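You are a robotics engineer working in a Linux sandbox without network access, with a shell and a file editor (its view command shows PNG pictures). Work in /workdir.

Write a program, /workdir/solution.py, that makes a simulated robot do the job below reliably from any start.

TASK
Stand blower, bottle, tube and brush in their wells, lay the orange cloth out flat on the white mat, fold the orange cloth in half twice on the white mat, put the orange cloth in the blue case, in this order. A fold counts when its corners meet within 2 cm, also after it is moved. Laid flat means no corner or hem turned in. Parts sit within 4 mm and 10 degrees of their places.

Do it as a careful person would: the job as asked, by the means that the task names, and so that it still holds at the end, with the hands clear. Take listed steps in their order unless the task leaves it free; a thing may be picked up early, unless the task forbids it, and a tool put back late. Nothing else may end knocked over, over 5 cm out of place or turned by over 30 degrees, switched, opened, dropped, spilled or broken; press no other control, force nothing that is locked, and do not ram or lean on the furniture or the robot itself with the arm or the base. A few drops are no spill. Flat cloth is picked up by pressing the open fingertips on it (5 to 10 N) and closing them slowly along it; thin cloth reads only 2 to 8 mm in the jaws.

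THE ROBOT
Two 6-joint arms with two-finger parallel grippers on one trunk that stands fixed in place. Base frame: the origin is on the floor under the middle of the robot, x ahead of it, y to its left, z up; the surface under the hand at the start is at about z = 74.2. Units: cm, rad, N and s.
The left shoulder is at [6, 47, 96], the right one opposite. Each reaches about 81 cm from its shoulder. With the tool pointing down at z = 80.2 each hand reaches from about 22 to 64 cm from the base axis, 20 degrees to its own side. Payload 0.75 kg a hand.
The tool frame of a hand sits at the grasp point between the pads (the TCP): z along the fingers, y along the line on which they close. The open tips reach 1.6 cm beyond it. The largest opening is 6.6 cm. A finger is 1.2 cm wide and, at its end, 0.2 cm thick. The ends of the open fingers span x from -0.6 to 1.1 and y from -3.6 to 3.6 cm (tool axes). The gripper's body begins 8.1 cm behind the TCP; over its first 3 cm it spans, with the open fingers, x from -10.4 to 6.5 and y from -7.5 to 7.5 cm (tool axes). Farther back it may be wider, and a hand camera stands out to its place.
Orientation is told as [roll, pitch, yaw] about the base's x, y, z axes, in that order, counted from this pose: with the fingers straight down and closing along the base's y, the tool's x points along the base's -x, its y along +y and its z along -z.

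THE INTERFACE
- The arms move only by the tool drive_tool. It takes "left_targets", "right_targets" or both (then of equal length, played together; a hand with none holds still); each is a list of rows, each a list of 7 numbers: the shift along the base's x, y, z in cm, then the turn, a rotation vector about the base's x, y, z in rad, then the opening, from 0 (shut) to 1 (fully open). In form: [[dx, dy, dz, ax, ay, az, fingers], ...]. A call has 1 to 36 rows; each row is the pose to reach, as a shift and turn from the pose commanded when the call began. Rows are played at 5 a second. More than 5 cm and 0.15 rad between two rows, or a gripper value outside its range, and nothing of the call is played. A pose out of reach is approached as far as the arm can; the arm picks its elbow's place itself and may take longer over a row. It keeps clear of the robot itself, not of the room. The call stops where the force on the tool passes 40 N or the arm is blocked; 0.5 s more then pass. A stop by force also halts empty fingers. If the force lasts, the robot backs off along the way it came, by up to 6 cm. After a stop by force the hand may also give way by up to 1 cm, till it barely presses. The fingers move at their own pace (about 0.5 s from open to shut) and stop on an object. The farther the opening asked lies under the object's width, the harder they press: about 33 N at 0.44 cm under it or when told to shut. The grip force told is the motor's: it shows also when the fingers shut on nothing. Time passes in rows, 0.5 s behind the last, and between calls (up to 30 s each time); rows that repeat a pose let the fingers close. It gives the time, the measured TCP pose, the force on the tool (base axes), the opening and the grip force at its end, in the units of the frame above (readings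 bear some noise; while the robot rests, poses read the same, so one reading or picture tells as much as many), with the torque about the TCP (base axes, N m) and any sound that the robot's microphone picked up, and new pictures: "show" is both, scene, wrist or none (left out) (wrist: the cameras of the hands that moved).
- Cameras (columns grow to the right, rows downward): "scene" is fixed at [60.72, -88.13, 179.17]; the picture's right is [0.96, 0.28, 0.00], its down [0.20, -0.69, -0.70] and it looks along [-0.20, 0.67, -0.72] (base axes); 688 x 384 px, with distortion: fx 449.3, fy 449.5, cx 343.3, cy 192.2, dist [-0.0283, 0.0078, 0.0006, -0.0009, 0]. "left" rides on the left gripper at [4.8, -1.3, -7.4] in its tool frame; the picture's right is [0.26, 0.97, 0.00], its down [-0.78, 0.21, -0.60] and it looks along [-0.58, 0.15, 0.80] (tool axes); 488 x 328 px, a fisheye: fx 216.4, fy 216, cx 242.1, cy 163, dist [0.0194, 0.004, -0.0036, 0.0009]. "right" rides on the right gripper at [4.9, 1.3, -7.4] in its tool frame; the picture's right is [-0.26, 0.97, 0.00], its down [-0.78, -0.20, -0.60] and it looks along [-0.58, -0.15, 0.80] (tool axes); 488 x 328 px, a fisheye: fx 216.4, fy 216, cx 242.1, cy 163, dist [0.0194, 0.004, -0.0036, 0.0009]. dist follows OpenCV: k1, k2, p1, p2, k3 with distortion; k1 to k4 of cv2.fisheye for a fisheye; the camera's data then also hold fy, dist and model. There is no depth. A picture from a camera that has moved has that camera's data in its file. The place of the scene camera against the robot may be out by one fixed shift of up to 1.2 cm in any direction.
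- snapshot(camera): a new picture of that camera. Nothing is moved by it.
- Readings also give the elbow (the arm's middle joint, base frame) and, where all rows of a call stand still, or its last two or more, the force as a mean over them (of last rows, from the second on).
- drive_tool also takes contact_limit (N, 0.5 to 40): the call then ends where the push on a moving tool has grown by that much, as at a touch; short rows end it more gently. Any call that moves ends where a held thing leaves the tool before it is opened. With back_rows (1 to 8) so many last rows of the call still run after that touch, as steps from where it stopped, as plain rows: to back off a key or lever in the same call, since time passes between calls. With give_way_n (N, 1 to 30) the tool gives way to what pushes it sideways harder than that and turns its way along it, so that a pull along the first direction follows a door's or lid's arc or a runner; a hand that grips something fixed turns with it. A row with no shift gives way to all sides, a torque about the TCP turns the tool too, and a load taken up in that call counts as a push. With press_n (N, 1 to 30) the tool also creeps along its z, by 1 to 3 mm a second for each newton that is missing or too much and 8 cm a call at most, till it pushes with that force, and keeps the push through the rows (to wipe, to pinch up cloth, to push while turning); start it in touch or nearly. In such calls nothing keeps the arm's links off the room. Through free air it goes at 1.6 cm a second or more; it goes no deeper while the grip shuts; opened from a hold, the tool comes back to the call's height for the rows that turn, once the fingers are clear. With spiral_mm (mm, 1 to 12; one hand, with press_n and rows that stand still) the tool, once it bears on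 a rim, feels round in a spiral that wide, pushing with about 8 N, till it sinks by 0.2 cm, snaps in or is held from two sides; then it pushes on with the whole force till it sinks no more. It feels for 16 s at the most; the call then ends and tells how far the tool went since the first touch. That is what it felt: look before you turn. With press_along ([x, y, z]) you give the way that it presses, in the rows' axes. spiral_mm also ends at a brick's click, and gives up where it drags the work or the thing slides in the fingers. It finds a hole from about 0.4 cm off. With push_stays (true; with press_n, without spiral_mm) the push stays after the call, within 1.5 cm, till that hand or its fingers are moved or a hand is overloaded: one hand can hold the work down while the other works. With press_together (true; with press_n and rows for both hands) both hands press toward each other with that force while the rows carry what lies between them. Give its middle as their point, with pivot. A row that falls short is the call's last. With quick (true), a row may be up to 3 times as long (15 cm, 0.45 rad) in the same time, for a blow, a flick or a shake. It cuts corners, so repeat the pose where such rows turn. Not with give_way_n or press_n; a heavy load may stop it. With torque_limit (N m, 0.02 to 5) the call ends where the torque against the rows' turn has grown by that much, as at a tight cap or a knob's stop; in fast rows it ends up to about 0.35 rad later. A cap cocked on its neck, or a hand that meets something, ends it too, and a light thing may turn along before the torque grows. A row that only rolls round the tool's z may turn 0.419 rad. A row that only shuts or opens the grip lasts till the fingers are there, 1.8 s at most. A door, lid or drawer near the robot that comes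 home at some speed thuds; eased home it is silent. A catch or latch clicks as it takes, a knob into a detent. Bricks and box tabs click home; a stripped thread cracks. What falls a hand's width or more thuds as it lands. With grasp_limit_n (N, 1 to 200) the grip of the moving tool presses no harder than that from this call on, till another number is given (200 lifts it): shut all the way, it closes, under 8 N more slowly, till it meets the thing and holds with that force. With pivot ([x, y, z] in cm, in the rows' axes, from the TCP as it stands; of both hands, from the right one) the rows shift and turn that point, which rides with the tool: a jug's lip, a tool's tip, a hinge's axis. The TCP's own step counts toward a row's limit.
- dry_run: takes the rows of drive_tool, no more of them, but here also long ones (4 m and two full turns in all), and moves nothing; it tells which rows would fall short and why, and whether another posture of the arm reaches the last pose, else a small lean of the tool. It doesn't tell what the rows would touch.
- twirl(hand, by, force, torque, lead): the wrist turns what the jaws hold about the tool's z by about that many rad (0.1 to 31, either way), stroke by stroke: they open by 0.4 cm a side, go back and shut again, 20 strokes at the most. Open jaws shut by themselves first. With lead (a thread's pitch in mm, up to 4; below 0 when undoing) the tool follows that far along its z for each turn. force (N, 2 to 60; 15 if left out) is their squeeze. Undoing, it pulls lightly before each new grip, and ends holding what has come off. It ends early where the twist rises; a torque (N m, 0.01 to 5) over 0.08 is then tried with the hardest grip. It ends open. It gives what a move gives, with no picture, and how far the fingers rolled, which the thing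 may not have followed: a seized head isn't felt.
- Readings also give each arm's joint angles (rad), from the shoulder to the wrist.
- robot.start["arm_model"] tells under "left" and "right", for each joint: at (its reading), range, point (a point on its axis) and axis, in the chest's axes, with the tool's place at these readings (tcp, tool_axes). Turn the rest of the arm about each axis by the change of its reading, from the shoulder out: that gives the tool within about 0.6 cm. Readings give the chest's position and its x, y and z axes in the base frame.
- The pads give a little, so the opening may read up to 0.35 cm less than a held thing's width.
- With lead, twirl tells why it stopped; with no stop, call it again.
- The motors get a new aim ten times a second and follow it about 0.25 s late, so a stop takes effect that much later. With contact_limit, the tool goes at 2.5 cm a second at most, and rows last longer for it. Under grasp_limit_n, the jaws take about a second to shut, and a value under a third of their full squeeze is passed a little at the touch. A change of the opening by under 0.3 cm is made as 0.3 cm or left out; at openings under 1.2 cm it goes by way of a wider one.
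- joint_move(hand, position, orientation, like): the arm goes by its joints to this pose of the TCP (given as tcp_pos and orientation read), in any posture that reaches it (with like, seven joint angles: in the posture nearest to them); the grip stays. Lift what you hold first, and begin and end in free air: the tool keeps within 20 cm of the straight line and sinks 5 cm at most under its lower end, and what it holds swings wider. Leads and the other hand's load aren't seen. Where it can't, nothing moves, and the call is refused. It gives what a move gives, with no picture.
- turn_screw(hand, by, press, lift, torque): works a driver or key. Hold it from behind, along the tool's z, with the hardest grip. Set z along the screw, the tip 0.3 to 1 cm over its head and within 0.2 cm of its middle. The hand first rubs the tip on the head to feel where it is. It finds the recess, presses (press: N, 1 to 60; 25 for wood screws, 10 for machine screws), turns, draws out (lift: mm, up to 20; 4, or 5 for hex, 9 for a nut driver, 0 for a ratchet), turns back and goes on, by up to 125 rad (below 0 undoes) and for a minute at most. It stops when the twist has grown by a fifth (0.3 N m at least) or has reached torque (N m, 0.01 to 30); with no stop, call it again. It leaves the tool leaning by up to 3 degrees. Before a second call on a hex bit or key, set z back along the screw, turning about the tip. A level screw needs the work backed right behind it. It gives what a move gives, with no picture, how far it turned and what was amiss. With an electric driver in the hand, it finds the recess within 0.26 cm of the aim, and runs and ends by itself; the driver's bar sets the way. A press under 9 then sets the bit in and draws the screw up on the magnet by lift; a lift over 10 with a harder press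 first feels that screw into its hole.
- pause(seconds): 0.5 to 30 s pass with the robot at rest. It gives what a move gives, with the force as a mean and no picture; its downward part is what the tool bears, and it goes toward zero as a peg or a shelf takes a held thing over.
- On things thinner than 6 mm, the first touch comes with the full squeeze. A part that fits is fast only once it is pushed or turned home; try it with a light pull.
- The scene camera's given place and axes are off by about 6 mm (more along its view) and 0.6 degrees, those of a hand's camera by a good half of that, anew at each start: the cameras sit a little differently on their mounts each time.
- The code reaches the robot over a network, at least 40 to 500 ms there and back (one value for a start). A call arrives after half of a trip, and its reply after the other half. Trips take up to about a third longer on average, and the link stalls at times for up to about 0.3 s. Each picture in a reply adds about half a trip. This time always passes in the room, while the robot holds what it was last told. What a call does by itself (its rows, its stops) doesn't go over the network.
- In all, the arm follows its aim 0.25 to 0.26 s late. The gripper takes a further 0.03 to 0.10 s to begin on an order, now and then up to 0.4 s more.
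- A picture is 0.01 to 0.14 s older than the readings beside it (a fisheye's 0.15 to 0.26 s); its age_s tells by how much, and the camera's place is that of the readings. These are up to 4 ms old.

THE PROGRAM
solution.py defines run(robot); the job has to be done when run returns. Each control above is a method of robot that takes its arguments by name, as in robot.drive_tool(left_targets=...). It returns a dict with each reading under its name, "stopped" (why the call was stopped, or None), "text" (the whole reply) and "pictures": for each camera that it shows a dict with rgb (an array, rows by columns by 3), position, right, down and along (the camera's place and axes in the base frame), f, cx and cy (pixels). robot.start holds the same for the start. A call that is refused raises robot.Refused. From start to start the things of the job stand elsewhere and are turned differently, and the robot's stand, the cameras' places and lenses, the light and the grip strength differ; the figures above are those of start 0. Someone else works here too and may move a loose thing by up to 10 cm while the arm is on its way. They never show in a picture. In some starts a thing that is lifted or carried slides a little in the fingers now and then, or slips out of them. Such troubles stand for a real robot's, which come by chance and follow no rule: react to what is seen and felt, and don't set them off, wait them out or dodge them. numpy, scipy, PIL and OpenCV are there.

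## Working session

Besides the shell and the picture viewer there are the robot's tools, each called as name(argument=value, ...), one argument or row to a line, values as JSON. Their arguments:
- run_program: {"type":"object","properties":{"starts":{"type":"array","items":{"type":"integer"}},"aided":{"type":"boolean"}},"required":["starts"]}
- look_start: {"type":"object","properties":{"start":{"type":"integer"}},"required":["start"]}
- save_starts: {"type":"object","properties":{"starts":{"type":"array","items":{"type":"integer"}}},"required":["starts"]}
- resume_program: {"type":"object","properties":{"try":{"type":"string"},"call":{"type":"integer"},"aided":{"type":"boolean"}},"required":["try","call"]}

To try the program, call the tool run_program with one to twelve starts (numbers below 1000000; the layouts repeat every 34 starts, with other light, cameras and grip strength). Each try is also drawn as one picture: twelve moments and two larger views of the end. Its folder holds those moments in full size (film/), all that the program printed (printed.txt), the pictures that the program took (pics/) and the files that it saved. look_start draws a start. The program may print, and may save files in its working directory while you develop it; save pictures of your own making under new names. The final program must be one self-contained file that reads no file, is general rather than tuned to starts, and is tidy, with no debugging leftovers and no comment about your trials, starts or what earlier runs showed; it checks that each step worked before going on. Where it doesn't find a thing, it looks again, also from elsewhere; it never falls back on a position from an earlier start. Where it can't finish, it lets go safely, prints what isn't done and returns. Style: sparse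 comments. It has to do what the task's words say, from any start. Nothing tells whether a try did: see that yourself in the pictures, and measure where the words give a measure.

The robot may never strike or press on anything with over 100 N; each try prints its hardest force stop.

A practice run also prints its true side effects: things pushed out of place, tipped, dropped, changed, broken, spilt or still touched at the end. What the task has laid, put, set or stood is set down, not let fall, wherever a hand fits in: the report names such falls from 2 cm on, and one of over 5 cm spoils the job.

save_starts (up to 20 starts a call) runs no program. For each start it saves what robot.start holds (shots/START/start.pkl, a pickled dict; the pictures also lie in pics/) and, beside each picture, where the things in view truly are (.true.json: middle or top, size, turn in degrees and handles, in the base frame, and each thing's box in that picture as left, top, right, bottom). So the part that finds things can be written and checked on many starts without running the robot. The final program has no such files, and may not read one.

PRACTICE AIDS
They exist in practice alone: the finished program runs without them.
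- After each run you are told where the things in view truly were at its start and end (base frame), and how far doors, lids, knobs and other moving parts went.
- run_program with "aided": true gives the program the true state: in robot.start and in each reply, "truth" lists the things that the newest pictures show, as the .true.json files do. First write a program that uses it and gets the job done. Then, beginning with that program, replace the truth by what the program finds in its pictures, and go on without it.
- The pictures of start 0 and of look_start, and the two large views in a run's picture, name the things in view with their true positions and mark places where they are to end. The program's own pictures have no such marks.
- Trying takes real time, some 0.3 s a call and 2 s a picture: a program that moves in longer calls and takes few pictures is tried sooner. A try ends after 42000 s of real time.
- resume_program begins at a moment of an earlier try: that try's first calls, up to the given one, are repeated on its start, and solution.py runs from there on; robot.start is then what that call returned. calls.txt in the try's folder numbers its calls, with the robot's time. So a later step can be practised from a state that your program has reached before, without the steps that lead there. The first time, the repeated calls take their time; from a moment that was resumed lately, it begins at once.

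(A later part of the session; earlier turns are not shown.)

```bash
cd /workdir && cat dev.py && cat full.py cloth.py e35.py e37.py both.py && sed -n 360,390p src/a_core.py
```

```text
import pickle, time, os, glob
np.set_printoptions(suppress=True, linewidth=200, precision=2)
def state_of(c):
    d={k:v for k,v in c.__dict__.items() if k not in ('robot','left','right','arms','reading','holder','outline','packed')}; d['npacked']=[i.name for i in c.packed]
    a=[{k:v for k,v in arm.__dict__.items() if k not in ('rig','sightings','finger_edges')} for arm in c.arms]
    return d,a,{k:v for k,v in c.reading.items() if k!='pictures'}
class U(pickle.Unpickler):
    def find_class(self,m,n):
        return globals()[n] if n in globals() and isinstance(globals()[n],type) else super().find_class(m,n)
def plain(o):
    if isinstance(o,dict): return {k:plain(v) for k,v in o.items()}
    if isinstance(o,(list,tuple)): return type(o)(plain(v) for v in o)
    if type(o).__module__==__name__: return {'__cls':type(o).__name__,**plain(o.__dict__)}
    return o
def unplain(o):
    if isinstance(o,dict):
        d={k:unplain(v) for k,v in o.items()}
        if '__cls' in d:
            x=object.__new__(globals()[d.pop('__cls')]); x.__dict__.update(d); return x
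        return d
    if isinstance(o,(list,tuple)): return type(o)(unplain(v) for v in o)
    return o
def dump(o,name): pickle.dump(plain(o),open(name+'.pkl','wb'))
def load(name): return unplain(pickle.load(open(name if name.endswith('.pkl') else name+'.pkl','rb')))
def checkpoint(c,name):
    dump(state_of(c),name); print('CHECKPOINT',name,'t',c.reading['t'],flush=True)
def restore(cls,robot,name):
    d,a,rd=load(name)
    c=object.__new__(cls); c.__dict__.update(d); c.robot=robot
    c.reading={**rd,**(robot.start if robot else {})}
    c.arms=[]
    for x in a:
        arm=object.__new__(Arm); arm.__dict__.update(x); arm.rig=c; arm.sightings=[]; arm.finger_edges=None; c.arms.append(arm)
    c.arms=tuple(c.arms); c.left,c.right=c.arms
    c.packed=[i for i in c.items if i.name in d.get('npacked',[p.name for p in d.get('packed',[])])]; c.holder=c.outline=None; c.cloth_state='x'
    if len(c.packed)==4: c.heap=c.heap[:0]
    return c
def truth(c,name):
    return next((t for t in c.reading.get('truth',[]) if name in t['name']),None)
def sheet(ims,name,cols=3,scale=1):
    ims=[np.nan_to_num(i).clip(0,255).astype(np.uint8) for i in ims]
    ims=[cv2.cvtColor(i,8) if i.ndim==2 else i for i in ims]
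    H=max(i.shape[0] for i in ims); W=max(i.shape[1] for i in ims)
    ims=[cv2.copyMakeBorder(i,0,H-i.shape[0],0,W-i.shape[1],0) for i in ims]
    while len(ims)%cols: ims.append(ims[0]*0)
    im=np.vstack([np.hstack(ims[i:i+cols]) for i in range(0,len(ims),cols)])
    if scale!=1: im=cv2.resize(im,None,fx=scale,fy=scale,interpolation=cv2.INTER_AREA if scale<1 else cv2.INTER_CUBIC)
    cv2.imwrite(name,im[:,:,::-1])
def log(*a):
    print(*[str(x).replace('np.float64','').replace('array','') if not isinstance(x,float) else round(x,2) for x in a],file=open('log.txt','a'),flush=True)
def ct(c):
    t=truth(c,'cloth')
    return t and f"own {t['own_corners']} open {t['lies_open']} top {t['top_z']}"
class Exp:
    def __init__(s,robot,name):
        s.c=c=restore(Job if 'Job' in globals() else Folder,robot,name); c.__dict__.setdefault('misses',0); s.ims=[]; s.t=time.time()
        for a in c.arms: a.grip=1.0 if a.opening>6.3 else 0.0 if a.opening<1 else a.opening/6.6
    def snap(s,*a,tag=''):
        c=s.c
        for x in a:
            v=c.scene() if x is None else c.look(x); im=v.rgb
            if x is None:
                u=v.project(c.mat.point(0,0,12)).astype(int); x0=int(np.clip(u[0]-122,0,688-244)); y0=int(np.clip(u[1]-82,0,384-164))
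                im=cv2.resize(im[y0:y0+164,x0:x0+244],None,fx=2,fy=2,interpolation=cv2.INTER_CUBIC)
            im=im.copy(); cv2.putText(im,f'{len(s.ims)} {tag}',(5,20),0,.6,(255,255,0),2); s.ims.append(im)
        log(len(s.ims)-1,tag,c.reading['t'],round(time.time()-s.t),ct(c),c.left.opening,c.right.opening)
        sheet(s.ims,'sheet.png',4,.8)
        return v
    def own(s): return np.array(truth(s.c,'cloth')['own_corners'])
def pinch(c,goals,width=4.0,force=4,z=MAT_Z,hover=6,rows=6):
    def at(a,h):
        p,R=goals[a]; return at_height(p,z+h)-R@TIP,R
    c.move({a:[at(a,hover)] for a in goals},{a:width/6.6 for a in goals})
    c.move({a:[at(a,0.8)] for a in goals},step=1.5); c.settle({a:at(a,0.8) for a in goals},.2,1)
    for a in goals:
        for k in range(4):
            z0=a.tip[2]
            r=c.call('drive_tool',**{a.name+'_targets':[[0]*6+[a.grip]]*5},press_n=force,press_along=[0,0,-1])
            log('  pressed',a.tip,r[a.name+'_contact_force'],r['stopped'],r['t'])
            if z0-a.tip[2]<0.08 and k or a.tip[2]<z+.35: break
        r=c.call('drive_tool',**{a.name+'_targets':[[0]*6+[float(g)] for g in np.r_[np.linspace(a.grip,0,rows+1)[1:],0]]},press_n=force,press_along=[0,0,-1])
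        a.grip=0; a.play[1:3]=1
        log('  closed',a.tip,r[a.name+'_contact_force'],r['stopped'],a.opening,r['t'],ct(c))
def held(c,x,z,half,turn,y=0):
    # turn: +45deg = far corner bisector, 0 = along x, -45deg = near corner bisector
    return {a:(c.mat.point(x,y+a.side*half,z),(0 if a.side>0 else np.pi)+a.side*turn) for a in c.arms}
def run2(c,*ws,**k): return c.trace({a:[w[a] for w in ws] for a in c.arms},**k)
def forces(c): return c.reading['left_contact_force'],c.reading['right_contact_force']
def lay(e,near=-15.5):
    c=e.c; L,R=c.arms
    c.move({a:[(a.pose[0]+6*UP,a.pose[1])] for a in c.arms})
    h=min(10,norm(L.tip-R.tip)/2)
    run2(c,held(c,-2,22,h,.2),held(c,0,33,9.5,0))
    run2(c,held(c,0,33,10.7,0),step=.4)
    r=run2(c,held(c,0,33,16,0),contact_limit=5,step=.4)
    d=norm(L.tip-R.tip); log('stretch',r,d,forces(c)); h=d/2-.5
    run2(c,held(c,6,33,h,0)); e.snap(None); log(forces(c))
    r=run2(c,held(c,near+30,30,h,0),held(c,near+27,25.5,h,0),held(c,near+14,13,h,-.2),held(c,near+3,3,h,-.7),held(c,near,.8,h,-.78),step=2)
    log(r,forces(c),L.tip,R.tip); e.snap(None,L,R)
    c.fingers({L:.3,R:.3},3); e.snap(L,R)
    run2(c,held(c,near-3,.8,h+3,-.78),held(c,near-3,8,h+3,-.78),step=1)
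    c.move({a:[(c.mat.point(-10,a.side*14,24),attitude(-a.side*.9,-.1))] for a in c.arms},{L:1,R:1}); e.snap(None,L,R)
def reach_pinch(c,a,p,yaw):
    for t in np.arange(0,.9,.1):
        A=attitude(yaw,t)
        if a.inverse(at_height(p,MAT_Z-.5)-A@TIP+1.5*heading(yaw),A) is not None: log('tilt',t); return p,A
def pinch2(c,goals,force=4,z=MAT_Z,rows=7,keep=1.0):
    # goals: arm -> (outer finger point, outward bearing, closing bearing, width)
    def at(a,h):
        p,out,cl,w=goals[a]; return at_height(p-keep*w/2*heading(out),z+h),cl
    def pose(a,h):
        p,cl=at(a,h); yaw=cl-np.pi/2
        for t in np.arange(0,.9,.05):
            A=attitude(yaw,t); wr=at(a,0)[0]-A@TIP-20*A[:,2]
            if norm(wr-a.shoulder)<EASY_REACH: break
        return p-A@TIP,A
    c.move({a:[pose(a,6)] for a in goals},{a:goals[a][3]/6.6 for a in goals})
    c.move({a:[pose(a,0.8)] for a in goals},step=1.5); c.settle({a:pose(a,0.8) for a in goals},.15,2)
    log(' aim',[a.tip-at(a,.8)[0] for a in goals])
    for k in range(4):
        z0={a:a.tip[2] for a in goals}
        r=c.call('drive_tool',**{a.name+'_targets':[[0]*6+[a.grip]]*5 for a in goals},press_n=force,press_along=[0,0,-1])
        log('  pressed',[a.tip-at(a,0)[0] for a in goals],forces(c),r['stopped'],r['t'])
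        if all(z0[a]-a.tip[2]<0.08 and k or a.tip[2]<z+.35 for a in goals): break
    r=c.call('drive_tool',**{a.name+'_targets':[[*map(float,-keep*s*goals[a][3]/2*heading(goals[a][1])),0,0,0,float(a.grip*(1-s))] for s in np.r_[np.linspace(0,1,rows+1)[1:],1]] for a in goals},press_n=force,press_along=[0,0,-1])
    for a in goals: a.grip=0; a.play[1:3]=1
    log('  closed',[a.tip for a in goals],forces(c),r['stopped'],[a.opening for a in goals],r['t'],ct(c))
def overview(e,tag=''):
    c=e.c
    c.move({a:[(c.mat.point(-10,a.side*15,24),attitude(-a.side*.9,-.1))] for a in c.arms},{a:1 for a in c.arms}); e.snap(None,*c.arms,tag=tag)
def slope(a): return np.degrees(a.pose[1][2,1])
def press(c,arms,rows,force):
    return c.call('drive_tool',**{a.name+'_targets':rows[a] for a in arms},press_n=force,press_along=[0,0,-1])
def pinch3(c,a,p,cl,w,force=4,bias=0,fix=True,rows=7):
    def pose(h):
        A=attitude(cl-np.pi/2); A=rot(A[:,0]*-np.radians(bias))@A; return at_height(p,MAT_Z+h)-A@TIP,A
    c.go(a,pose(4),grip=w/6.6); c.go(a,pose(.8),step=1.5); s=[slope(a)]
    for k in range(4):
        z0=a.tip[2]; press(c,[a],{a:[[0]*6+[a.grip]]*4},force); s.append(slope(a))
        if z0-a.tip[2]<0.08 and k or a.tip[2]<MAT_Z+.35: break
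    for k in range(3 if fix else 0):
        if abs(slope(a)-bias)<.25: break
        R=a.pose[1]; turn=R[:,0]*np.radians(slope(a)-bias)*np.sign(-R[2,2]); shift=R@TIP-rot(turn)@R@TIP
        press(c,[a],{a:[[*map(float,shift),*map(float,turn),a.grip]]*3},force); s.append(slope(a))
    o0=np.array(truth(c,'cloth')['own_corners']); t0=c.reading['t']; z=a.tip[2]; f=c.reading[a.name+'_contact_force']; tq=c.reading[a.name+'_torque']
    r=press(c,[a],{a:[[0]*6+[float(a.grip*(1-s))] for s in np.r_[np.linspace(0,1,rows+1)[1:],1]]},force); a.grip=0; a.play[1:3]=1
    o1=np.array(truth(c,'cloth')['own_corners'])
    log(a.name,'w',w,'F',force,'slopes',np.array(s),round(slope(a),2),'z',round(z,2),f,tq,'OPEN',a.opening,'dt',round(r['t']-t0,1),'moved',((o1-o0)@heading(cl)))
def unpinch(c,a,w,force=3):
    press(c,[a],{a:[[0]*6+[float(w/6.6*s)] for s in np.r_[np.linspace(0,1,5)[1:],1]]},force); a.grip=w/6.6
    c.go(a,(a.pose[0]+4*UP,a.pose[1]))
def tr(c,item,foot):
    t=truth(c,item.name)
    if not t or not hasattr(c,'off'): return ''
    return f"T{(np.array(t['centre'])+c.off-foot-UP*item.top/2)} {t['tilt']}"
import traceback
def record(cls,robot,body):
    c=cls(robot) if isinstance(cls,type) else cls; c0=Rig.look; shots=[]
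    def look(self,arm):
        v=c0(self,arm); v.truth=self.reading.get('truth'); v.t=self.reading['t']; shots.append(v); return v
    Rig.look=look
    call0=Rig.call; n=[0]
    def call(self,tool,**k):
        r=call0(self,tool,**k); n[0]+=1
        m=truth(self,'mat')
        if m and self.mat is not None and hasattr(self,'calibrated') and not hasattr(self,'off'): self.off=self.mat.centre-m['top']
        if r.get('stopped') and 'contact_limit' not in k: log('STOP',n[0],r['stopped'])
        return r
    Rig.call=call; Rig.ncalls=n
    try: body(c)
    except Exception as ex:
        log('FAILED',c.reading['t'],traceback.format_exc()[-600:]); print('FAILED',repr(ex))
    dump(shots,'shots')
def overlay(v,it,f,axis=UP,h=None,size=380):
    R=axes_about(axis); P,O,C=it.outline((v.p-f)@R); P=f+P@R.T; ok,px,n=v.edges(P,O@R.T,C,3); uv=v.project(P)
    m=(uv.max(0)+uv.min(0))/2; h=h or max(25,np.ptp(uv,axis=0).max()*.6); S=size/2/h
    im=cv2.warpAffine(v.rgb,np.array([[S,0,-S*(m[0]-h)],[0,S,-S*(m[1]-h)]],float),(size,size),flags=cv2.INTER_CUBIC)
    for u,o,p in zip(uv,ok,px):
        cv2.circle(im,tuple(map(int,(u-m+h)*S)),1,(0,0,255) if o else (255,0,0),-1)
        if o: cv2.circle(im,tuple(map(int,(p-m+h)*S)),1,(255,255,0),-1)
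    return im
NOTES=[]
def note(c,o):
    t=truth(c,'cloth'); own=np.array(t['own_corners'])+getattr(c,'off',0) if t else None
    NOTES.append(dict(views=o.views,centre=o.centre,own=own,t=c.reading['t'],open=t and t['lies_open'],top=t and t['top_z'],mat=c.mat))
    dump(NOTES[-1],'note%02d'%(len(NOTES)-1))
    log('SEEN',len(NOTES)-1,c.reading['t'],'area',round(o.area),o.whole,t and (t['lies_open'],t['top_z']),
        ' '.join(f"{i}:{v.score:.2f}"+('*%d'%norm(own-v.point).argmin() if t and norm(own-v.point).min()<1.2 else '') for i,v in enumerate(o.vertices)))
def draw_note(n,k=0,size=420,half=27,o=None,label=''):
    o=o or Outline(n['views'],n['centre']); g=Grid(o.centre,half,2*half/size); v=o.views[k]
    im=np.nan_to_num(g.draw(v,v.rgb.astype(np.float32),MAT_Z+.1)).clip(0,255).astype(np.uint8)[::-1,::-1].copy()
    px=lambda p: tuple(int(x) for x in (size-g.cell(p))[::-1])
    for p in o.points[::3]: cv2.circle(im,px(p),0,(0,0,255),-1)
    for i,x in enumerate(o.vertices):
        cv2.putText(im,f'{i}:{x.score:.1f}',tuple(np.add(px(x.point+2.2*x.outward),(-14,4)).tolist()),0,.42,(0,0,160),1)
    if n['own'] is not None:
        for i,p in enumerate(n['own']): cv2.circle(im,px(p),5,(0,255,255),1)
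    cv2.putText(im,f"{label} {n['open']}",(4,16),0,.55,(255,0,255),2)
    return im
SNAPS=[]
def snap(c,tag,*arms):
    for x in (None,)+arms:
        v=c.scene() if x is None else c.look(x); im=v.rgb
        if x is None:
            u=v.project(c.mat.point(0,0,8)).astype(int); x0=int(np.clip(u[0]-122,0,688-244)); y0=int(np.clip(u[1]-82,0,384-164))
            im=cv2.resize(im[y0:y0+164,x0:x0+244],None,fx=2,fy=2,interpolation=cv2.INTER_CUBIC)
        im=im.copy(); cv2.putText(im,f'{len(NOTES)} {tag}',(5,20),0,.6,(255,255,0),2); SNAPS.append(im)
    sheet(SNAPS,"sheet.png",5,.65)
def HOOK(*a): pass
def zoom(c,tag,p,half=60):
    v=c.scene(); u=v.project(p).astype(int); im=cv2.copyMakeBorder(v.rgb,half,half,half,half,0)[u[1]:u[1]+2*half,u[0]:u[0]+2*half]
    im=cv2.resize(im,(328,328),interpolation=cv2.INTER_CUBIC); cv2.putText(im,f'{len(NOTES)} {tag}',(5,20),0,.6,(255,255,0),2); SNAPS.append(im); sheet(SNAPS,"sheet.png",5,.65)
STEP=2.0
def lay_exp(robot,variants,far=1,name='029_start3'):
    e=Exp(robot,f'/workdir/runs/{name}/packed')
    def body(c):
        global STEP
        c.cloth_at=c.mat.point(-2,0)
        for far,kind,how,STEP in variants:
            o=c.see_cloth()
            a,b=[max(o.vertices,key=lambda v:(v.point-o.centre)@[far,s,0]) for s in (1,-1)]
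            cg=c.corner_grips
            if kind=='side': c.corner_grips=lambda arm,o,v,t:cg(arm,o,v,np.array([-far,0,0.]))
            plan=c.lay_plan(o,a,b); c.__dict__.pop('corner_grips',0)
            log('lay',far,kind,how,[g.rank for g in plan[0].values()])
            try: c.lay(*plan,True,how)
            except Lost as ex: log('LOST',ex); c.drop_safely()
        c.see_cloth()
    record(e.c,robot,body)
INSET=(2,3)
def pairs(c):
    if not truth(c,'cloth'): return None
    o=np.array(truth(c,'cloth')['own_corners']); return np.array([norm(o[i]-o[j]) for i,j in ((0,1),(1,2),(2,3),(3,0),(0,2),(1,3))])
def seen(c,h=37):
    o=c.see_cloth(h); log('   sides',o.sides(),*o.dents(),'pairs',pairs(c),ct(c)); return o
def trial(c,arm,point,closing,w,press,rows=6,drift=np.zeros(3),squeeze=200,lift=3,tag='',lean=np.zeros(3),undo=True):
    g=Grip(point,closing,w,drift,lean); assert c.can_take(arm,g)
    c.touch_down({arm:g},press); o0=np.array(truth(c,'cloth')['own_corners']); z=arm.tip[2]; f=arm.force[2]; t0=c.reading['t']
    sh=np.r_[np.linspace(0,1,rows+1)[1:],1]
    st=c.bear_down({arm:[(s*g.drift,(1-s)*arm.grip) for s in sh]},press,grasp_limit_n=squeeze); a=arm.opening
    if a>.3: c.bear_down({arm:[(np.zeros(3),0.)]*4},press)
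    b=arm.opening; o1=np.array(truth(c,'cloth')['own_corners']); t1=c.reading['t']
    c.go(arm,(arm.pose[0]+lift*UP,arm.pose[1]),step=1)
    log('TRIAL',tag,'w',w,'F',press,'rows',rows,'z',z,'f',f,'open',a,b,arm.opening,st,'dt',t1-t0,'moved',(o1-o0)@heading(closing))
    snap(c,f'{tag} F{press} w{w} o{arm.opening}',arm)
    if undo:
        c.go(arm,(arm.pose[0]-(lift-.6)*UP,arm.pose[1]),step=1); c.unpinch({arm:g})
    return g
def close(c,arm,p,tag,swings=(0,),h=13):
    for sw in swings:
        pose=c.viewpoint(arm,p,h,sw,.45,.3)
        if pose is None: continue
        c.rise(arm,82); c.go(arm,pose,grip=1.0,step=3,rest=2); v=c.look(arm); u=v.project(p).astype(int)
        im=cv2.copyMakeBorder(v.rgb,100,100,100,100,0)[u[1]:u[1]+200,u[0]:u[0]+200]; im=cv2.resize(im,(488,488),interpolation=cv2.INTER_CUBIC)
        cv2.putText(im,tag,(5,20),0,.6,(0,0,255),2); SNAPS.append(im); sheet(SNAPS,"sheet.png",5,.65)
def stroke(c,lines,press=2,closing=None,w=0.0,rate=.6):
    grips={}
    for a,(p,q) in lines.items():
        for flip in (0,np.pi):
            g=Grip(p,bearing(q-p)+flip,w)
            if abs(c.twist(a,p,g.closing))<1.9 and c.can_take(a,g): grips[a]=g; break
    log('stroke gap',len(grips)==2 and hands_gap(*[g.pose for g in grips.values()]))
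    c.touch_down(grips,press); n=int(max(norm(q-p) for p,q in lines.values())/rate)
    st=c.bear_down({a:[((q-p)*s,a.grip) for s in np.r_[np.linspace(0,1,n+1)[1:],1]] for a,(p,q) in lines.items()},press)
    log(' stroked',st,[(a.tip-lines[a][1],a.force) for a in lines],ct(c))
    c.move({a:[(a.pose[0]+6*UP,a.pose[1])] for a in lines},step=1.5)
def corners_log(c,tag):
    log(tag,ct(c),'pairs',pairs(c),[a.opening for a in c.arms])
def cc(c):
    t=truth(c,'cloth'); return np.array(t['own_corners'])+getattr(c,'off',0)
def eye(c,arm,p,yaw,dist=9,h=3.5,lean=.75):
    R=attitude(yaw,lean); tip=at_height(p-dist*heading(yaw),MAT_Z+h); pose=(tip-R@TIP,R)
    c.go(arm,(pose[0]+8*UP,R),pose,grip=1.0,step=3)
def edge_trial(c,arm,edge,inward,f,slope,press=5,gap=1.0,lift=7,flip=False,lean=np.zeros(3),squeeze=200):
    w=f+gap; s=-1 if flip else 1
    g=Grip(edge+(f-w/2)*inward,bearing(s*inward),w,w/2*inward,lean,s*slope); assert c.can_take(arm,g)
    o0=cc(c); c.pinch({arm:g},press,squeeze,0.0); o1=cc(c); a=arm.opening; snap(c,f'f{f} s{slope}',arm)
    c.trace({arm:[(arm.tip+lift*UP+.3*lift*inward,g.closing)]},step=1.2,leans={arm:lean}); o2=cc(c)
    log('EDGE',arm.name,'f',f,'slope',slope,'F',press,'open',a,arm.opening,c.reading[arm.name+'_grasp_force'],'\n   z',o2[:,2]-MAT_Z,'moved',(o1-o0)@inward,'from tip',norm(o2-arm.tip),pairs(c)); snap(c,'up',arm)
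    c.trace({arm:[(g.point+g.drift+.6*UP,g.closing)]},step=1.2,leans={arm:lean})
    c.release({arm:-(f+1)*inward},{arm:lean}); corners_log(c,'  back')
def prows(c,arm,poses,grips,press=None):
    # rows as relative tool poses from the present one
    p0,R0=arm.pose
    rows=[[*map(float,p-p0),*map(float,rotvec(R@R0.T)),float(g)] for (p,R),g in zip(poses,grips)]
    k=dict(press_n=press,press_along=[0,0,-1]) if press else {}
    arm.grip=grips[-1]
    return c.call('drive_tool',**{arm.name+'_targets':rows},grasp_limit_n=200,**k)['stopped']
def finger_pose(point,R,sign,w):
    # pose with the finger on the side sign of tool y at point
    return point-R@(TIP+[0,sign*w/2,0]),R
def grip_trial(c,arm,kind,edge,inward,flip,idx,f=4,slope=.05,press=5,lift=7,push=3):
    s=-1 if flip else 1; o0=cc(c); cl=bearing(s*inward); ax=np.cross(inward,UP)
    if kind=='edge':
        w=min(6.6,f+1); g=Grip(edge+(f-w/2)*inward,cl,w,w/2*inward,slope=s*slope); assert c.can_take(arm,g); c.pinch({arm:g},press,200,0.0)
    if kind=='top':
        w=f; g=Grip(edge+(.8+w/2)*inward,cl,w,w/2*inward,slope=s*slope); assert c.can_take(arm,g); c.pinch({arm:g},press,200,0.0); f=f+.8
    if kind=='arc':
        w=f+1; g=Grip(edge+(f-w/2)*inward,cl,w,w/2*inward,slope=s*slope); assert c.can_take(arm,g); c.touch_down({arm:g},press)
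        c.bear_down({arm:[(x/2*inward,(w-x)/6.6) for x in (.6,1.2,1.7,1.7)]},press); w-=1.7
        p,R=arm.pose; inner=p+R@(TIP+[0,s*w/2,0]); sh=np.r_[np.linspace(0,1,7)[1:],1]
        prows(c,arm,[finger_pose(inner,rot(-ax*min(.5,x))@R,s,w*(1-x)) for x in sh],list((1-sh)*w/6.6),press)
    if kind=='scoop':
        w=4.0; R=rot(ax*slope)@attitude(cl-np.pi/2); low=at_height(edge-1.2*inward,MAT_Z)
        c.take_turn(arm); c.go(arm,finger_pose(low+8*UP,R,-s,w),finger_pose(low+.6*UP,R,-s,w),grip=w/6.6); c.land([arm],press)
        log('  landed',arm.pose[0]+arm.pose[1]@(TIP+[0,-s*w/2,0])-low,arm.force)
        c.bear_down({arm:[(x*inward,arm.grip) for x in np.linspace(0,1.2+push,9)[1:]]},press); snap(c,'in',arm); log('  in',cc(c)[idx]-o0[idx])
        p,R=arm.pose; outer=p+R@(TIP+[0,-s*w/2,0]); sh=np.r_[np.linspace(0,1,7)[1:],1]
        prows(c,arm,[finger_pose(outer,rot(-ax*x*.3)@R,-s,w*(1-x)) for x in sh],list((1-sh)*w/6.6),press); f=push
    o1=cc(c); a=arm.opening; snap(c,f'{kind} f{f} s{slope}',arm)
    c.trace({arm:[(arm.tip+lift*UP+.3*lift*inward,cl)]},step=1.2); o2=cc(c)
    log('TRY',kind,arm.name,'f',f,'slope',slope,'F',press,'open',a,arm.opening,c.reading[arm.name+'_grasp_force'],'z',o2[idx,2]-MAT_Z,'moved',(o1-o0)[idx]@inward,'from tip',norm(o2-arm.tip)[idx],'pair',norm(o2[idx[0]]-o2[idx[1]]))
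    c.trace({arm:[(at_height(edge+f*inward,MAT_Z+.6),cl)]},step=1.2)
    c.release({arm:-(f+1)*inward}); log('    back',(cc(c)-o0)[idx].ravel())
class Still:
    def moved_in(s,v): return False
def left_end(c): o=cc(c); return at_height([o[[1,2],0].max()+2,o[[1,2],1].max()],MAT_Z),np.array([0,-1,0.]),True,[1,2]
def right_hem(c): o=cc(c); return at_height([o[[0,3],0].min(),o[[0,3],1].max()+2],MAT_Z),np.array([1,0,0.]),False,[0,3]
def rel(c,tag):
    if not truth(c,'cloth'): return log(tag,[(a.opening,c.reading[a.name+'_grasp_force']) for a in c.arms if a.opening<1.5])
    o=cc(c); m=o.mean(0); p=pairs(c)
    log(tag,'mid',m[:2],' '.join(f'{i}:({a:.1f} {b:.1f} {z:.1f})' for i,(a,b,z) in enumerate(np.c_[(o-m)[:,:2],o[:,2]-MAT_Z])),'pairs',p,[(a.opening,c.reading[a.name+'_grasp_force']) for a in c.arms if a.opening<1.5],'top',truth(c,'cloth')['top_z'])
def big(c,tag,arm):
    im=c.look(arm).rgb[10:260,100:400]; im=cv2.resize(im,None,fx=1.05,fy=1.05,interpolation=cv2.INTER_CUBIC); cv2.putText(im,tag,(5,20),0,.6,(0,0,255),2); SNAPS.append(im); sheet(SNAPS,'sheet.png',5,1)
def snap(c,tag,*arms):
    v=c.scene(); t=truth(c,'cloth'); p=np.array(t['centre']) if t else c.cloth_at
    u=v.project(p).astype(int); im=cv2.copyMakeBorder(v.rgb,100,100,100,100,0)[u[1]+40:u[1]+150,u[0]+35:u[0]+165]
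    im=cv2.resize(im,(315,262),interpolation=cv2.INTER_CUBIC); cv2.putText(im,f'{len(NOTES)} {tag}',(5,20),0,.6,(255,255,0),2); SNAPS.append(im); sheet(SNAPS,"sheet.png",5,1)
    for a in arms: big(c,tag,a)
def two(c,o,hem=2.0,fold=1.2,lean=.45,flip=0,end=1.0,press=9,back=.5,shift=0,low=2.0):
    nr,fr,fl,nl=q=o.quad(); L,R=c.arms
    u=unit(fr+fl-nr-nl); v=np.cross(UP,u); near,far=(nr+nl)/2+shift*v,(fr+fl)/2+shift*v
    G={R:Grip(near+hem*u,bearing(v)+flip*np.pi,6.5,lean=lean*u),L:Grip(far-fold*u,bearing(v),6.5)}
    assert all(c.can_take(a,g) for a,g in G.items())
    log('gap',hands_gap(G[L].pose,G[R].pose),[g.pose[1][:,2] for g in G.values()])
    c.pinch(G,press,200,0); rel(c,'pinch'); snap(c,'pinch',R)
    m=(G[L].point+G[R].point)/2; P={a:m+.98*(g.point-m) for a,g in G.items()}; e=end-m[1]
    def go(*w,b=0,**k): c.draw({a:[(P[a]+y*v+z*UP,g.closing) for y,z in w] for a,g in G.items()},step=1.5,leans={R:lean*u+b*v},**k)
    go((0,8)); rel(c,'up'); snap(c,'up',R)
    go((3,15),(e+17,15.5),rest=4); rel(c,'hang'); snap(c,'hang',R)
    go((e+15.5,12.5),(e+11,9.5),(e+4,4.5)); rel(c,'low')
    go((e,low),b=back); rel(c,'down'); snap(c,'down',R)
    c.release({R:-3*v+2.5*UP,L:-3*v+2.5*UP},{R:lean*u+back*v}); rel(c,'free')
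    c.cloth_at=m+(e+5)*v
    return seen(c,27)
def one(c,o,hem=3.0,shift=0,press=9,top=16,end=-13.5,start=4):
    nr,fr,fl,nl=q=o.quad(); L,R=c.arms
    u=unit(fr+fl-nr-nl); v=np.cross(UP,u); m=(nr+nl)/2+hem*u+shift*v
    g=Grip(m,bearing(v),6.5); assert c.can_take(R,g)
    c.pinch({R:g},press,200,0); rel(c,'pinch'); log(R.tip); snap(c,'pinch',R)
    def go(*w,lean=0,**k): c.draw({R:[(m+y*v+z*UP,g.closing) for y,z in w]},step=1.5,leans={R:lean*v},**k)
    go((0,8),(start,top+4),rest=4); rel(c,'hang'); snap(c,'hang',R)
    go((start-1,top+2),(start-5,top-4),(start-10,8.5),(end+3.5,5)); rel(c,'low'); snap(c,'low')
    go((end,2),lean=.5); rel(c,'down'); snap(c,'down',R)
    c.release({R:-3*v+2.5*UP},{R:.5*v}); rel(c,'free')
    return seen(c,27)
def tiny(c,tag,arm,n=8):
    im=c.look(arm).rgb[40:230,150:340]; im=cv2.resize(im,(197,197),interpolation=cv2.INTER_AREA); cv2.putText(im,tag,(3,14),0,.45,(0,0,255),1); SNAPS.append(im); sheet(SNAPS,'sheet.png',n,1)
def stages(c,arm,point,closing,w=6.5,press=9,rows=2,drift=0,marks=(5.5,4.5,3.5,2.5,1.3,0),slope=0,tag=''):
    v=heading(closing); g=Grip(point,closing,w,drift*w/2*v,slope=slope); assert c.can_take(arm,g)
    c.touch_down({arm:g},press); o0=cc(c); a=w; tr=[]
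    for b in marks:
        sh=np.r_[np.linspace(0,1,rows+1)[1:],1]
        st=c.bear_down({arm:[(s*(a-b)/w*g.drift,(a+(b-a)*s)/6.6) for s in sh]},press,grasp_limit_n=200); a=b
        tr.append(f'{arm.opening:.1f}/{arm.tip[2]-MAT_Z:.2f}/{arm.force[2]:.0f}:'+','.join(f'{x:.1f}' for x in ((cc(c)-o0)[:,1]))); tiny(c,f'{tag} {b}',arm)
    c.call('pause',seconds=1.0); op=arm.opening; o1=cc(c)
    c.trace({arm:[(arm.tip+6*UP,closing)]},step=1.2); o2=cc(c); tiny(c,f'{op} up',arm)
    log('STAGES',tag,'w',w,'F',press,'rows',rows,'open',op,arm.opening,'up',(o2-o0)[:,1],'\n    ',' '.join(tr))
    c.trace({arm:[(g.point+g.drift+.8*UP,closing)]},step=1.2); c.unpinch({arm:g}); tiny(c,'after',arm); log('    back',(cc(c)-o0)[:,:2].ravel())
ROUNDS=18
def run(robot):
    def body(c):
        try:
            c.calibrate(); c.calibrated=1; c.pack_items()
            c.park(*c.arms); checkpoint(c,'packed'); log('CALL',c.ncalls)
            c.pack_cloth(); c.park(*c.arms); log('DONE',c.reading['t'],c.ncalls)
        except Trouble as e:
            log('FAILED',traceback.format_exc()[-500:]); print('FAILED',e); c.let_go_of_all()
    record(Job,robot,body)
def run(robot):
    e=Exp(robot,'/workdir/runs/NAME/packed')
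    def body(c):
        c.pack_cloth(); c.park(*c.arms); log('DONE',c.reading['t'],c.ncalls)
    record(e.c,robot,body)
def run(robot):
    e=Exp(robot,'/workdir/runs/029_start3/packed')
    def body(c):
        c.cloth_at=c.mat.point(-6,-3); o=seen(c,32)
        one(c,o,3.5,-.3,start=6)
    record(e.c,robot,body)
def run(robot):
    e=Exp(robot,'/workdir/runs/029_start3/packed')
    def body(c):
        c.outline=Still(); R=c.right; H=np.pi/2
        stages(c,R,np.array([32.5,2.6,0]),H,tag='a')
        stages(c,R,np.array([32.5,-5,0]),H,press=5,tag='b')
        stages(c,c.left,np.array([32.5,10,0]),H,press=9,drift=1,tag='c')
    record(e.c,robot,body)
from lib import *
import sys
d='runs/'+sys.argv[1] if len(sys.argv)>1 else sorted(glob.glob('runs/*'))[-1]; N=[load(f) for f in sorted(glob.glob(d+'/note??.pkl'))]
parts=[]
if N:
    sheet([draw_note(n,0,316,24,label=str(i)) for i,n in enumerate(N)],'v/c.png',5); parts.append(cv2.imread('v/c.png'))
if os.path.exists(d+'/sheet.png') and len(sys.argv)<3: parts.append(cv2.imread(d+'/sheet.png'))
if parts:
    W=max(p.shape[1] for p in parts)
    cv2.imwrite('v/a.png',np.vstack([cv2.copyMakeBorder(x,0,0,0,W-x.shape[1],0) for x in parts]))
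L=open(d+'/log.txt').read(); L=L[max(0,L.find('SEEN 0')):]
if len(sys.argv)<3: print(d); print(''.join(l[:210].rstrip()+'\n' for l in L.splitlines()))
        return self.pose[1][2, 1]

    @property
    def force(self):
        return np.array(self.rig.reading[self.name + "_contact_force"])

    def forward(self, q, errors=None):
        """TCP, tool axes, and the points and axes of the joints."""
        e = self.errors if errors is None else errors
        R = rot([e[9], e[10], 0])
        t = self.shoulder - R @ self.shoulder + e[6:9]
        points, axes = np.empty((6, 3)), np.empty((6, 3))
        for i in range(6):
            if i in (2, 3):
                t = t + R @ unit(self.points[i] - self.points[i - 1]) * e[9 + i]
            points[i], axes[i] = R @ self.points[i] + t, R @ self.axes[i]
            R = R @ rot(self.axes[i] * (q[i] + e[i] - self.q0[i]))
            t = points[i] - R @ self.points[i]
        return R @ (self.p0 + self.R0 @ e[19:22]) + t, R @ self.R0, points, axes

    def nominal(self, q):
        return self.forward(q, np.zeros_like(self.errors))[:2]

    def inverse(self, p, R, q=None, slack=False):
        """Joint readings for a pose, well inside the joints' ranges, or None; with slack, near enough will do."""
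        if q is None:
            yaw = bearing(p - 20 * R[:, 2] - self.shoulder)
            roll = rotvec(attitude(yaw).T @ R)[2]
            q = np.array([-self.side * yaw, 0.3, 1.3, 0, 1.2, roll * np.sign(self.axes[5] @ self.R0[:, 2])])
        low, high = self.limits[:, 0] + 0.08, self.limits[:, 1] - 0.08
        low[2] = 0.3 if slack else 0.45
```

```bash
cd /workdir && cat src/b_survey.py src/c_things.py
```

```text
# ---------------------------------------------------------------- getting to know the workplace

class Cell(Rig):
    """The robot in its workplace, with everything measured against the mat."""

    def __init__(self, robot):
        super().__init__(robot)
        self.mat = None

    def home(self, arm):
        p = arm.shoulder + np.array([25.0, -9.0 * arm.side, 6.0])
        return p, attitude(bearing(p - arm.shoulder))

    def park(self, *arms):
        routes = {}
        for arm in arms:
            p, R = arm.pose
            routes[arm] = [(at_height(p, max(p[2], 92.0)), R), self.home(arm)]
        self.move(routes, step=3.5)

    def radial(self, arm, p, tilt=0.0, roll=0.0):
        return np.asarray(p, float), attitude(bearing(p - arm.shoulder), tilt, roll)

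    def find_mat(self):
        start = self.robot.start
        views = [self.scene(start)] + [arm.view(start) for arm in self.arms]
        for lean in (0.0, 0.3, None):
            self.mat = Mat.find(views)
            if self.mat:
                return
            if lean is None:
                raise Trouble("the white mat is not to be seen")
            for arm in self.arms:
                self.go(arm, (self.home(arm)[0] + 6 * UP, attitude(-arm.side * (0.9 - 2 * lean), lean)))
                views.append(self.look(arm))
            views.append(self.scene())

    def calibration_views(self, arm, plan):
        views = []
        for reach, turn, z, tilt, roll in plan:
            yaw = bearing(self.mat.centre - arm.shoulder) + arm.side * turn
            pose = at_height(arm.shoulder + reach * heading(yaw), z), attitude(yaw, tilt, arm.side * roll)
            try:
                self.go(arm, pose, step=3.5, rest=2)
            except OutOfReach:
                continue
            views.append(self.look(arm))
        return views

    def calibrate(self):
        self.find_mat()
        plans = ([(32, 0.0, 101, 0.05, 0.0), (40, 0.45, 101, -0.25, -1.1), (50, 0.35, 99, 0.0, -1.0), (50, 0.0, 100, -0.3, 0.0),
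                  (47, -0.2, 96, 0.0, 0.9), (40, -0.15, 94, 0.4, 0.6), (46, 0.0, 108, 0.35, -0.4)],
                 [(36, 0.2, 104, 0.0, -0.4), (52, 0.1, 97, -0.2, -0.5), (44, -0.1, 99, 0.1, 0.5), (36, -0.1, 96, 0.2, 0.2)])
        self.park(*self.arms)
        for arm in self.arms:
            views = []
            for plan in plans:
                views += self.calibration_views(arm, plan)
                if views and arm.calibrate(views, self.mat) < 0.45:
                    break
            else:
                raise Trouble(f"the {arm.name} camera does not make out the mat")
            if arm is self.left:
                self.mat = Mat(self.mat.centre[:2] - arm.errors[6:8], self.mat.yaw)
                arm.errors[6:8] = 0
                arm.calibrate(views, self.mat)
            self.park(arm)
        self.calibrate_scene()

    def calibrate_scene(self):
        given = self.scene()
        prior = np.r_[[1.5] * 3, [0.015] * 3]
        x = np.zeros(6)

        def moved(x):
            return given.placed(given.p + x[:3], rot(x[3:]) @ given.R)

        for reach in (14, 6, 3):
            points, pixels, normal = self.mat.edges_in(moved(x), reach)
            x = optimize.least_squares(
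                lambda x: np.r_[((moved(x).project(points) - pixels) * normal).sum(1), 0.5 * x / prior],
                x, x_scale=prior, loss="soft_l1", f_scale=reach / 8).x
        view = moved(x)
        self.scene_pose = view.p, view.R
        whites = self.mat.white_in(view)
        if len(whites) > 20:
            self.scene_white = np.median(whites, 0)


# ---------------------------------------------------------------- the items and the case

def axes_about(axis):
    x = unit(np.cross(axis, [0.6, 0.8, 0.01] if abs(axis[2]) > 0.7 else UP))
    return np.array([x, np.cross(axis, x), axis]).T


class Item:
    """A round thing, told by its coloured parts with their radii at some heights. The first part named is its mark."""

    def __init__(self, name, parts, hold, squeeze):
        self.name, self.hold, self.squeeze = name, hold, squeeze
        self.mark = parts[0][0], np.mean([h for h, _ in parts[0][1]])
        self.parts = sorted(parts, key=lambda part: part[1][0][0])
        self.heights, self.radii = np.vstack([outline for _, outline in self.parts]).T
        self.top, self.width = self.heights[-1], 2 * self.radii.max()
        self.foot, self.axis = None, UP

    @property
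    def upright(self):
        return self.axis[2] > 0.9

    def radius(self, h):
        return np.interp(h, self.heights, self.radii, left=-1, right=-1)

    def colour(self, h):
        index = np.searchsorted([outline[-1][0] for _, outline in self.parts[:-1]], h)
        return np.array([colour for colour, _ in self.parts])[index]

    def spheres(self):
        h = np.linspace(0.5, self.top - 0.4, 11)
        return np.c_[self.foot + np.outer(h, self.axis), self.radius(h)]

    def shown(self, points, eye):
        """The colour that the eye meets towards each point, -1 where it misses; in the item's own axes."""
        march = points[:, None] + unit(points - eye)[:, None] * np.arange(-9, 6, 0.04)[:, None]
        inside = norm(march[..., :2]) < self.radius(march[..., 2])
        return np.where(inside.any(1), self.colour(march[np.arange(len(points)), inside.argmax(1), 2]), -1)

    def outline(self, eye):
        """Points where a colour ends as the eye sees it, the way out of that colour, and the colour."""
        h = np.tile(np.arange(0.15, self.top - 0.1, 0.3), 2)
        r, slope = self.radius(h), (self.radius(h + 0.04) - self.radius(h - 0.04)) / 0.08
        cosine = (r + slope * (eye[2] - h)) / norm(eye[:2])
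        angle = bearing(eye) + np.repeat([1, -1], len(h) // 2) * np.arccos(np.clip(cosine, -1, 1))
        radial = np.c_[np.cos(angle), np.sin(angle), 0 * h]
        points, outward = [r[:, None] * radial + np.outer(h, UP)], [unit(radial - np.outer(slope, UP))]
        for h, r in sorted(set(zip(self.heights, self.radii))):
            angle = np.arange(0, 2 * np.pi, 0.3 / r)
            radial = np.c_[np.cos(angle), np.sin(angle), 0 * angle]
            ring = r * radial + h * UP
            out = unit(np.cross(np.cross(UP, radial), ring - eye))
            points, outward = points + [ring, ring], outward + [out, -out]
        points, outward = np.vstack(points), np.vstack(outward)
        inner, outer = self.shown(points - 0.04 * outward, eye), self.shown(points + 0.04 * outward, eye)
        keep = (inner >= 0) & (inner != outer) & ((inner != WHITE) | (outer < 0))
        return points[keep], outward[keep], inner[keep]

    def guess(self, view, mat, level, axes):
        """The foot and axis at which the picture's colours suit the item best, or None."""
        like = np.nan_to_num(likeness(view.colours()))
        colour, height = self.mark
        rise = height if axes[0][2] > 0.9 else self.width / 2 + 0.8 * self.radius(height)
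        marks = view.on_plane(np.argwhere(like[..., colour] > 0.6)[:, ::-1], level + rise)
        marks = marks[mat.on_table(marks)]
        if len(marks) < 6:
            return None
        marks = marks[np.unique(np.round(marks / 0.3), axis=0, return_index=True)[1]]
        best = (0.3, None)
        for axis in axes:
            side = unit(np.cross(axis, marks - view.p))[:, None]
            front = np.cross(axis, side)
            feet, scores = marks - height * axis - self.radius(height) * front[:, 0], []
            for colour, outline in self.parts:
                h = np.linspace(outline[0][0], outline[-1][0], 6)[1:-1]
                middle, r = feet[:, None] + np.outer(h, axis), self.radius(h)[:, None]
                inner, *flanks = (np.nan_to_num(sample(like[..., colour], view.project(middle + shift))).mean(1)
                                  for shift in (r * front, (r + 0.6) * side, -(r + 0.6) * side))
                if colour != WHITE:
                    scores.append(inner * (1 - 0.45 * np.sum(flanks, 0)) + 0.05)
            score = np.exp(np.log(scores).mean(0))
            if score.max() > best[0]:
                best = score.max(), (feet[score.argmax()], axis)
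        return best[1]

    def match(self, views, foot, axis, freedom, reaches=(7, 3, 1.5), squash=np.eye(3)):
        """Fits the outline within the freedom given as rows of (shift, turn); gives the shares found, foot and axis."""
        axes, pivot = squash @ axes_about(axis), foot + self.hold * axis

        def pose(x):
            step = x @ freedom
            R = rot(step[3:]) @ axes
            return pivot + step[:3] - self.hold * R[:, 2], R

        def misses(x):
            p, R = pose(x)
            return [((view.project(p + points @ R.T) - pixels) * normal).sum(1) for view, points, pixels, normal, _ in found]

        x = np.zeros(len(freedom))
        for reach in reaches:
            (p, R), found = pose(x), []
            for view in views:
                points, outward, colours = self.outline(np.linalg.solve(R, view.p - p))
                seen, pixels, normal = view.edges(p + points @ R.T, outward @ R.T, colours, reach)
                weight = np.where(colours == WHITE, 0.3, 1.0)
                found.append((view, points[seen], pixels[seen], normal[seen], weight[seen] / weight.sum()))
            x = optimize.least_squares(lambda x: np.concatenate(misses(x) + [0.5 * x]), x, loss="cauchy", f_scale=reach / 4).x
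        p, R = pose(x)
        return np.array([part[-1] @ (np.abs(miss) < 1) for part, miss in zip(found, misses(x))]), p, R[:, 2]

    def find(self, views, mat, ground, fallen=False):
        """Looks for the item all over the pictures, with fallen also on its side; keeps its place if it is made out."""
        standing = [UP], 0.0, 2 * np.eye(6)[:2]
        lying = [heading(a) for a in np.arange(0, 2 * np.pi, 0.13)], self.width / 2, np.diag([2, 2, 0.2, 0.05, 0.05, 0.3])
        kinds = itertools.product((standing, lying), (MAT_Z, Case.FOAM)) if fallen else [(standing, MAT_Z)]
        best = (0.0, None)
        for ((axes, rise, freedom), level), view in itertools.product(kinds, views):
            guess = self.guess(view, mat, level, axes)
            if guess:
                z = ground(self, guess[0] + 0.4 * self.top * guess[1])
                if abs(z - level) < 1:
                    shares, *place = self.match(views, at_height(guess[0], z + rise), guess[1], freedom)
                    if shares.max() > 0.3 and shares.sum() > best[0]:
                        best = shares.sum(), place
        self.share = best[0]  #D
        if best[1]:
            self.foot, self.axis = best[1]
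        return bool(best[1])


class Case:
    """The case, in axes whose origin is the middle of its big compartment and whose x points to the wells."""

    FLOOR, FOAM, RIM = 74.4, 76.63, 77.0
    HALF, END = 11.2, 17.7
    WELLS = {"blower": (14.6, 8.04, 2.32), "bottle": (14.6, 1.86, 1.82), "tube": (14.6, -3.63, 1.33), "brush": (14.6, -8.62, 0.93)}

    def __init__(self, x, y, yaw):
        self.place, self.yaw = np.array([x, y, yaw]), yaw
        self.centre, self.R = np.array([x, y, 0.0]), rot(UP * yaw)

    def point(self, x, y, z):
        return self.centre + self.R @ np.array([x, y, z], float)

    def local(self, points):
        return (np.asarray(points) - self.centre) @ self.R

    def well(self, item):
        return self.point(*self.WELLS[item.name][:2], self.FLOOR)

    def gap(self, points):
        """How far points lie outside the case, seen from above."""
        x, y, _ = np.moveaxis(self.local(points), -1, 0)
        return np.maximum(np.maximum(-x, np.abs(y)) - self.HALF, x - self.END) - 0.3

    def spheres(self):
        """Balls along the tops of the walls."""
        along, across = np.arange(-self.HALF, self.END, 0.8), np.arange(-self.HALF, self.HALF, 0.8)
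        walls = [(x, y) for x in along for y in (-self.HALF, self.HALF)] + [(x, y) for y in across for x in (-self.HALF, self.HALF, self.END)]
        return np.array([[*self.point(x, y, self.RIM - 0.3), 0.3] for x, y in walls])

    @classmethod
    def guess(cls, view, mat):
        grid = Grid(mat.point(0, -25), (36, 42), 0.4)
        like = np.nan_to_num(likeness(grid.draw(view, view.colours(), cls.FOAM))).astype(np.float32)
        blue, dark, table = like[..., BLUE], like[..., BLACK], like[..., GREEN] + like[..., WHITE]
        offsets = at_height(Grid((0, 0), 24, 0.4).xy, 0)
        best = (120.0, None)
        for yaw in mat.yaw + np.radians(np.arange(-45, 46, 2.5)):
            trial = cls(0, 0, yaw)
            gap, strip = trial.gap(offsets), trial.local(offsets)[..., 0] > cls.HALF
            masks = (gap < 0) & ~strip, (gap < 0) & strip, (gap > 0) & (gap < 3)
            score = 0.16 * sum(cv2.filter2D(seen, -1, mask.astype(np.float32), borderType=cv2.BORDER_CONSTANT)
                               for seen, mask in zip((blue - table, 0.7 * dark - table, 0.5 * table - 0.4 * blue), masks))
            if score.max() > best[0]:
                best = score.max(), cls(*grid.xy[np.unravel_index(score.argmax(), score.shape)], yaw)
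        return best[1]

    def matched(self, view, names):
        """Fits the foam's edges and then the rims of the named wells; gives the share of the best rim and the case."""
        t = np.linspace(0.05, 0.95, 24)[:, None]
        corners = np.array([(self.HALF + 0.3, -self.HALF), (self.END, -self.HALF), (self.END, self.HALF), (self.HALF + 0.3, self.HALF)])
        sides = at_height(np.roll(corners, -1, 0) - corners, 0)
        foam = np.vstack([at_height(corner, 76.8) + t * side for corner, side in zip(corners, sides)])
        foam_out = np.repeat(np.cross(unit(sides), UP), len(t), 0)
        circle = np.array([heading(a) for a in np.linspace(0, 2 * np.pi, 40, endpoint=False)])
        rims = np.vstack([np.r_[x, y, self.FOAM] + r * circle for x, y, r in map(self.WELLS.get, names)])
        case, scale = self, view.f[0] / norm(self.point(self.END, 0, self.FOAM) - view.p)
        for reach, wells in ((round(scale), False), (round(0.5 * scale), False), (3, True), (1.5, True)):
            points, outward = (rims, np.tile(circle, (len(names), 1))) if wells else (foam, foam_out)
            world, tangents = case.centre + points @ case.R.T, np.cross(UP, outward @ case.R.T)
            outward = np.cross(tangents, view.p - world)
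            seen, pixels, normal = view.edges(world, outward, None if wells else np.full(len(points), BLACK), reach)

            def misses(x, start=case):
                moved = Case(*start.place + x * [1, 1, 0.05])
                return np.r_[((view.project(moved.centre + points @ moved.R.T) - pixels) * normal).sum(1)[seen], x * [0.3, 0.3, 3 if wells else 0.3]]

            fit = optimize.least_squares(misses, np.zeros(3), loss="cauchy", f_scale=reach / 4)
            case = Case(*case.place + fit.x * [1, 1, 0.05])
        seen[seen] = np.abs(fit.fun[:-3]) < 0.6
        return seen.reshape(len(names), -1).mean(1).max(), case


def kit():
    return [
        Item("blower", [(ORANGE, [(6.6, 0.8), (7.1, 0.8), (7.6, 0.42), (10.8, 0.2)]),
                        (BLACK, [(0, 1.85), (0.5, 2.08), (1.4, 2.22), (2.5, 2.23), (3.5, 2.17), (4.5, 2.0), (5.3, 1.72), (6, 1.32), (6.6, 0.8)])], 3.4, 8),
        Item("bottle", [(TEAL, [(3, 1.75), (5.8, 1.75)]), (WHITE, [(0, 1.62), (0.15, 1.75), (3, 1.75)]),
                        (WHITE, [(5.8, 1.75), (6.9, 1.75), (7.4, 1.4), (7.8, 0.96)]), (TEAL, [(7.8, 0.96), (8.95, 0.96)]),
                        (WHITE, [(8.95, 0.73), (10.2, 0.73)])], 5.4, 15),
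        Item("tube", [(YELLOW, [(0, 1.1), (0.15, 1.24), (7.2, 1.25)]), (WHITE, [(7.2, 1.3), (8.35, 1.3)])], 5.4, 12),
        Item("brush", [(RED, [(0, 0.77), (5.9, 0.77)]), (WHITE, [(5.9, 0.68), (7.1, 0.65)]),
                       (BLACK, [(7.1, 0.6), (9.2, 0.82)])], 4.9, 20),
    ]
```

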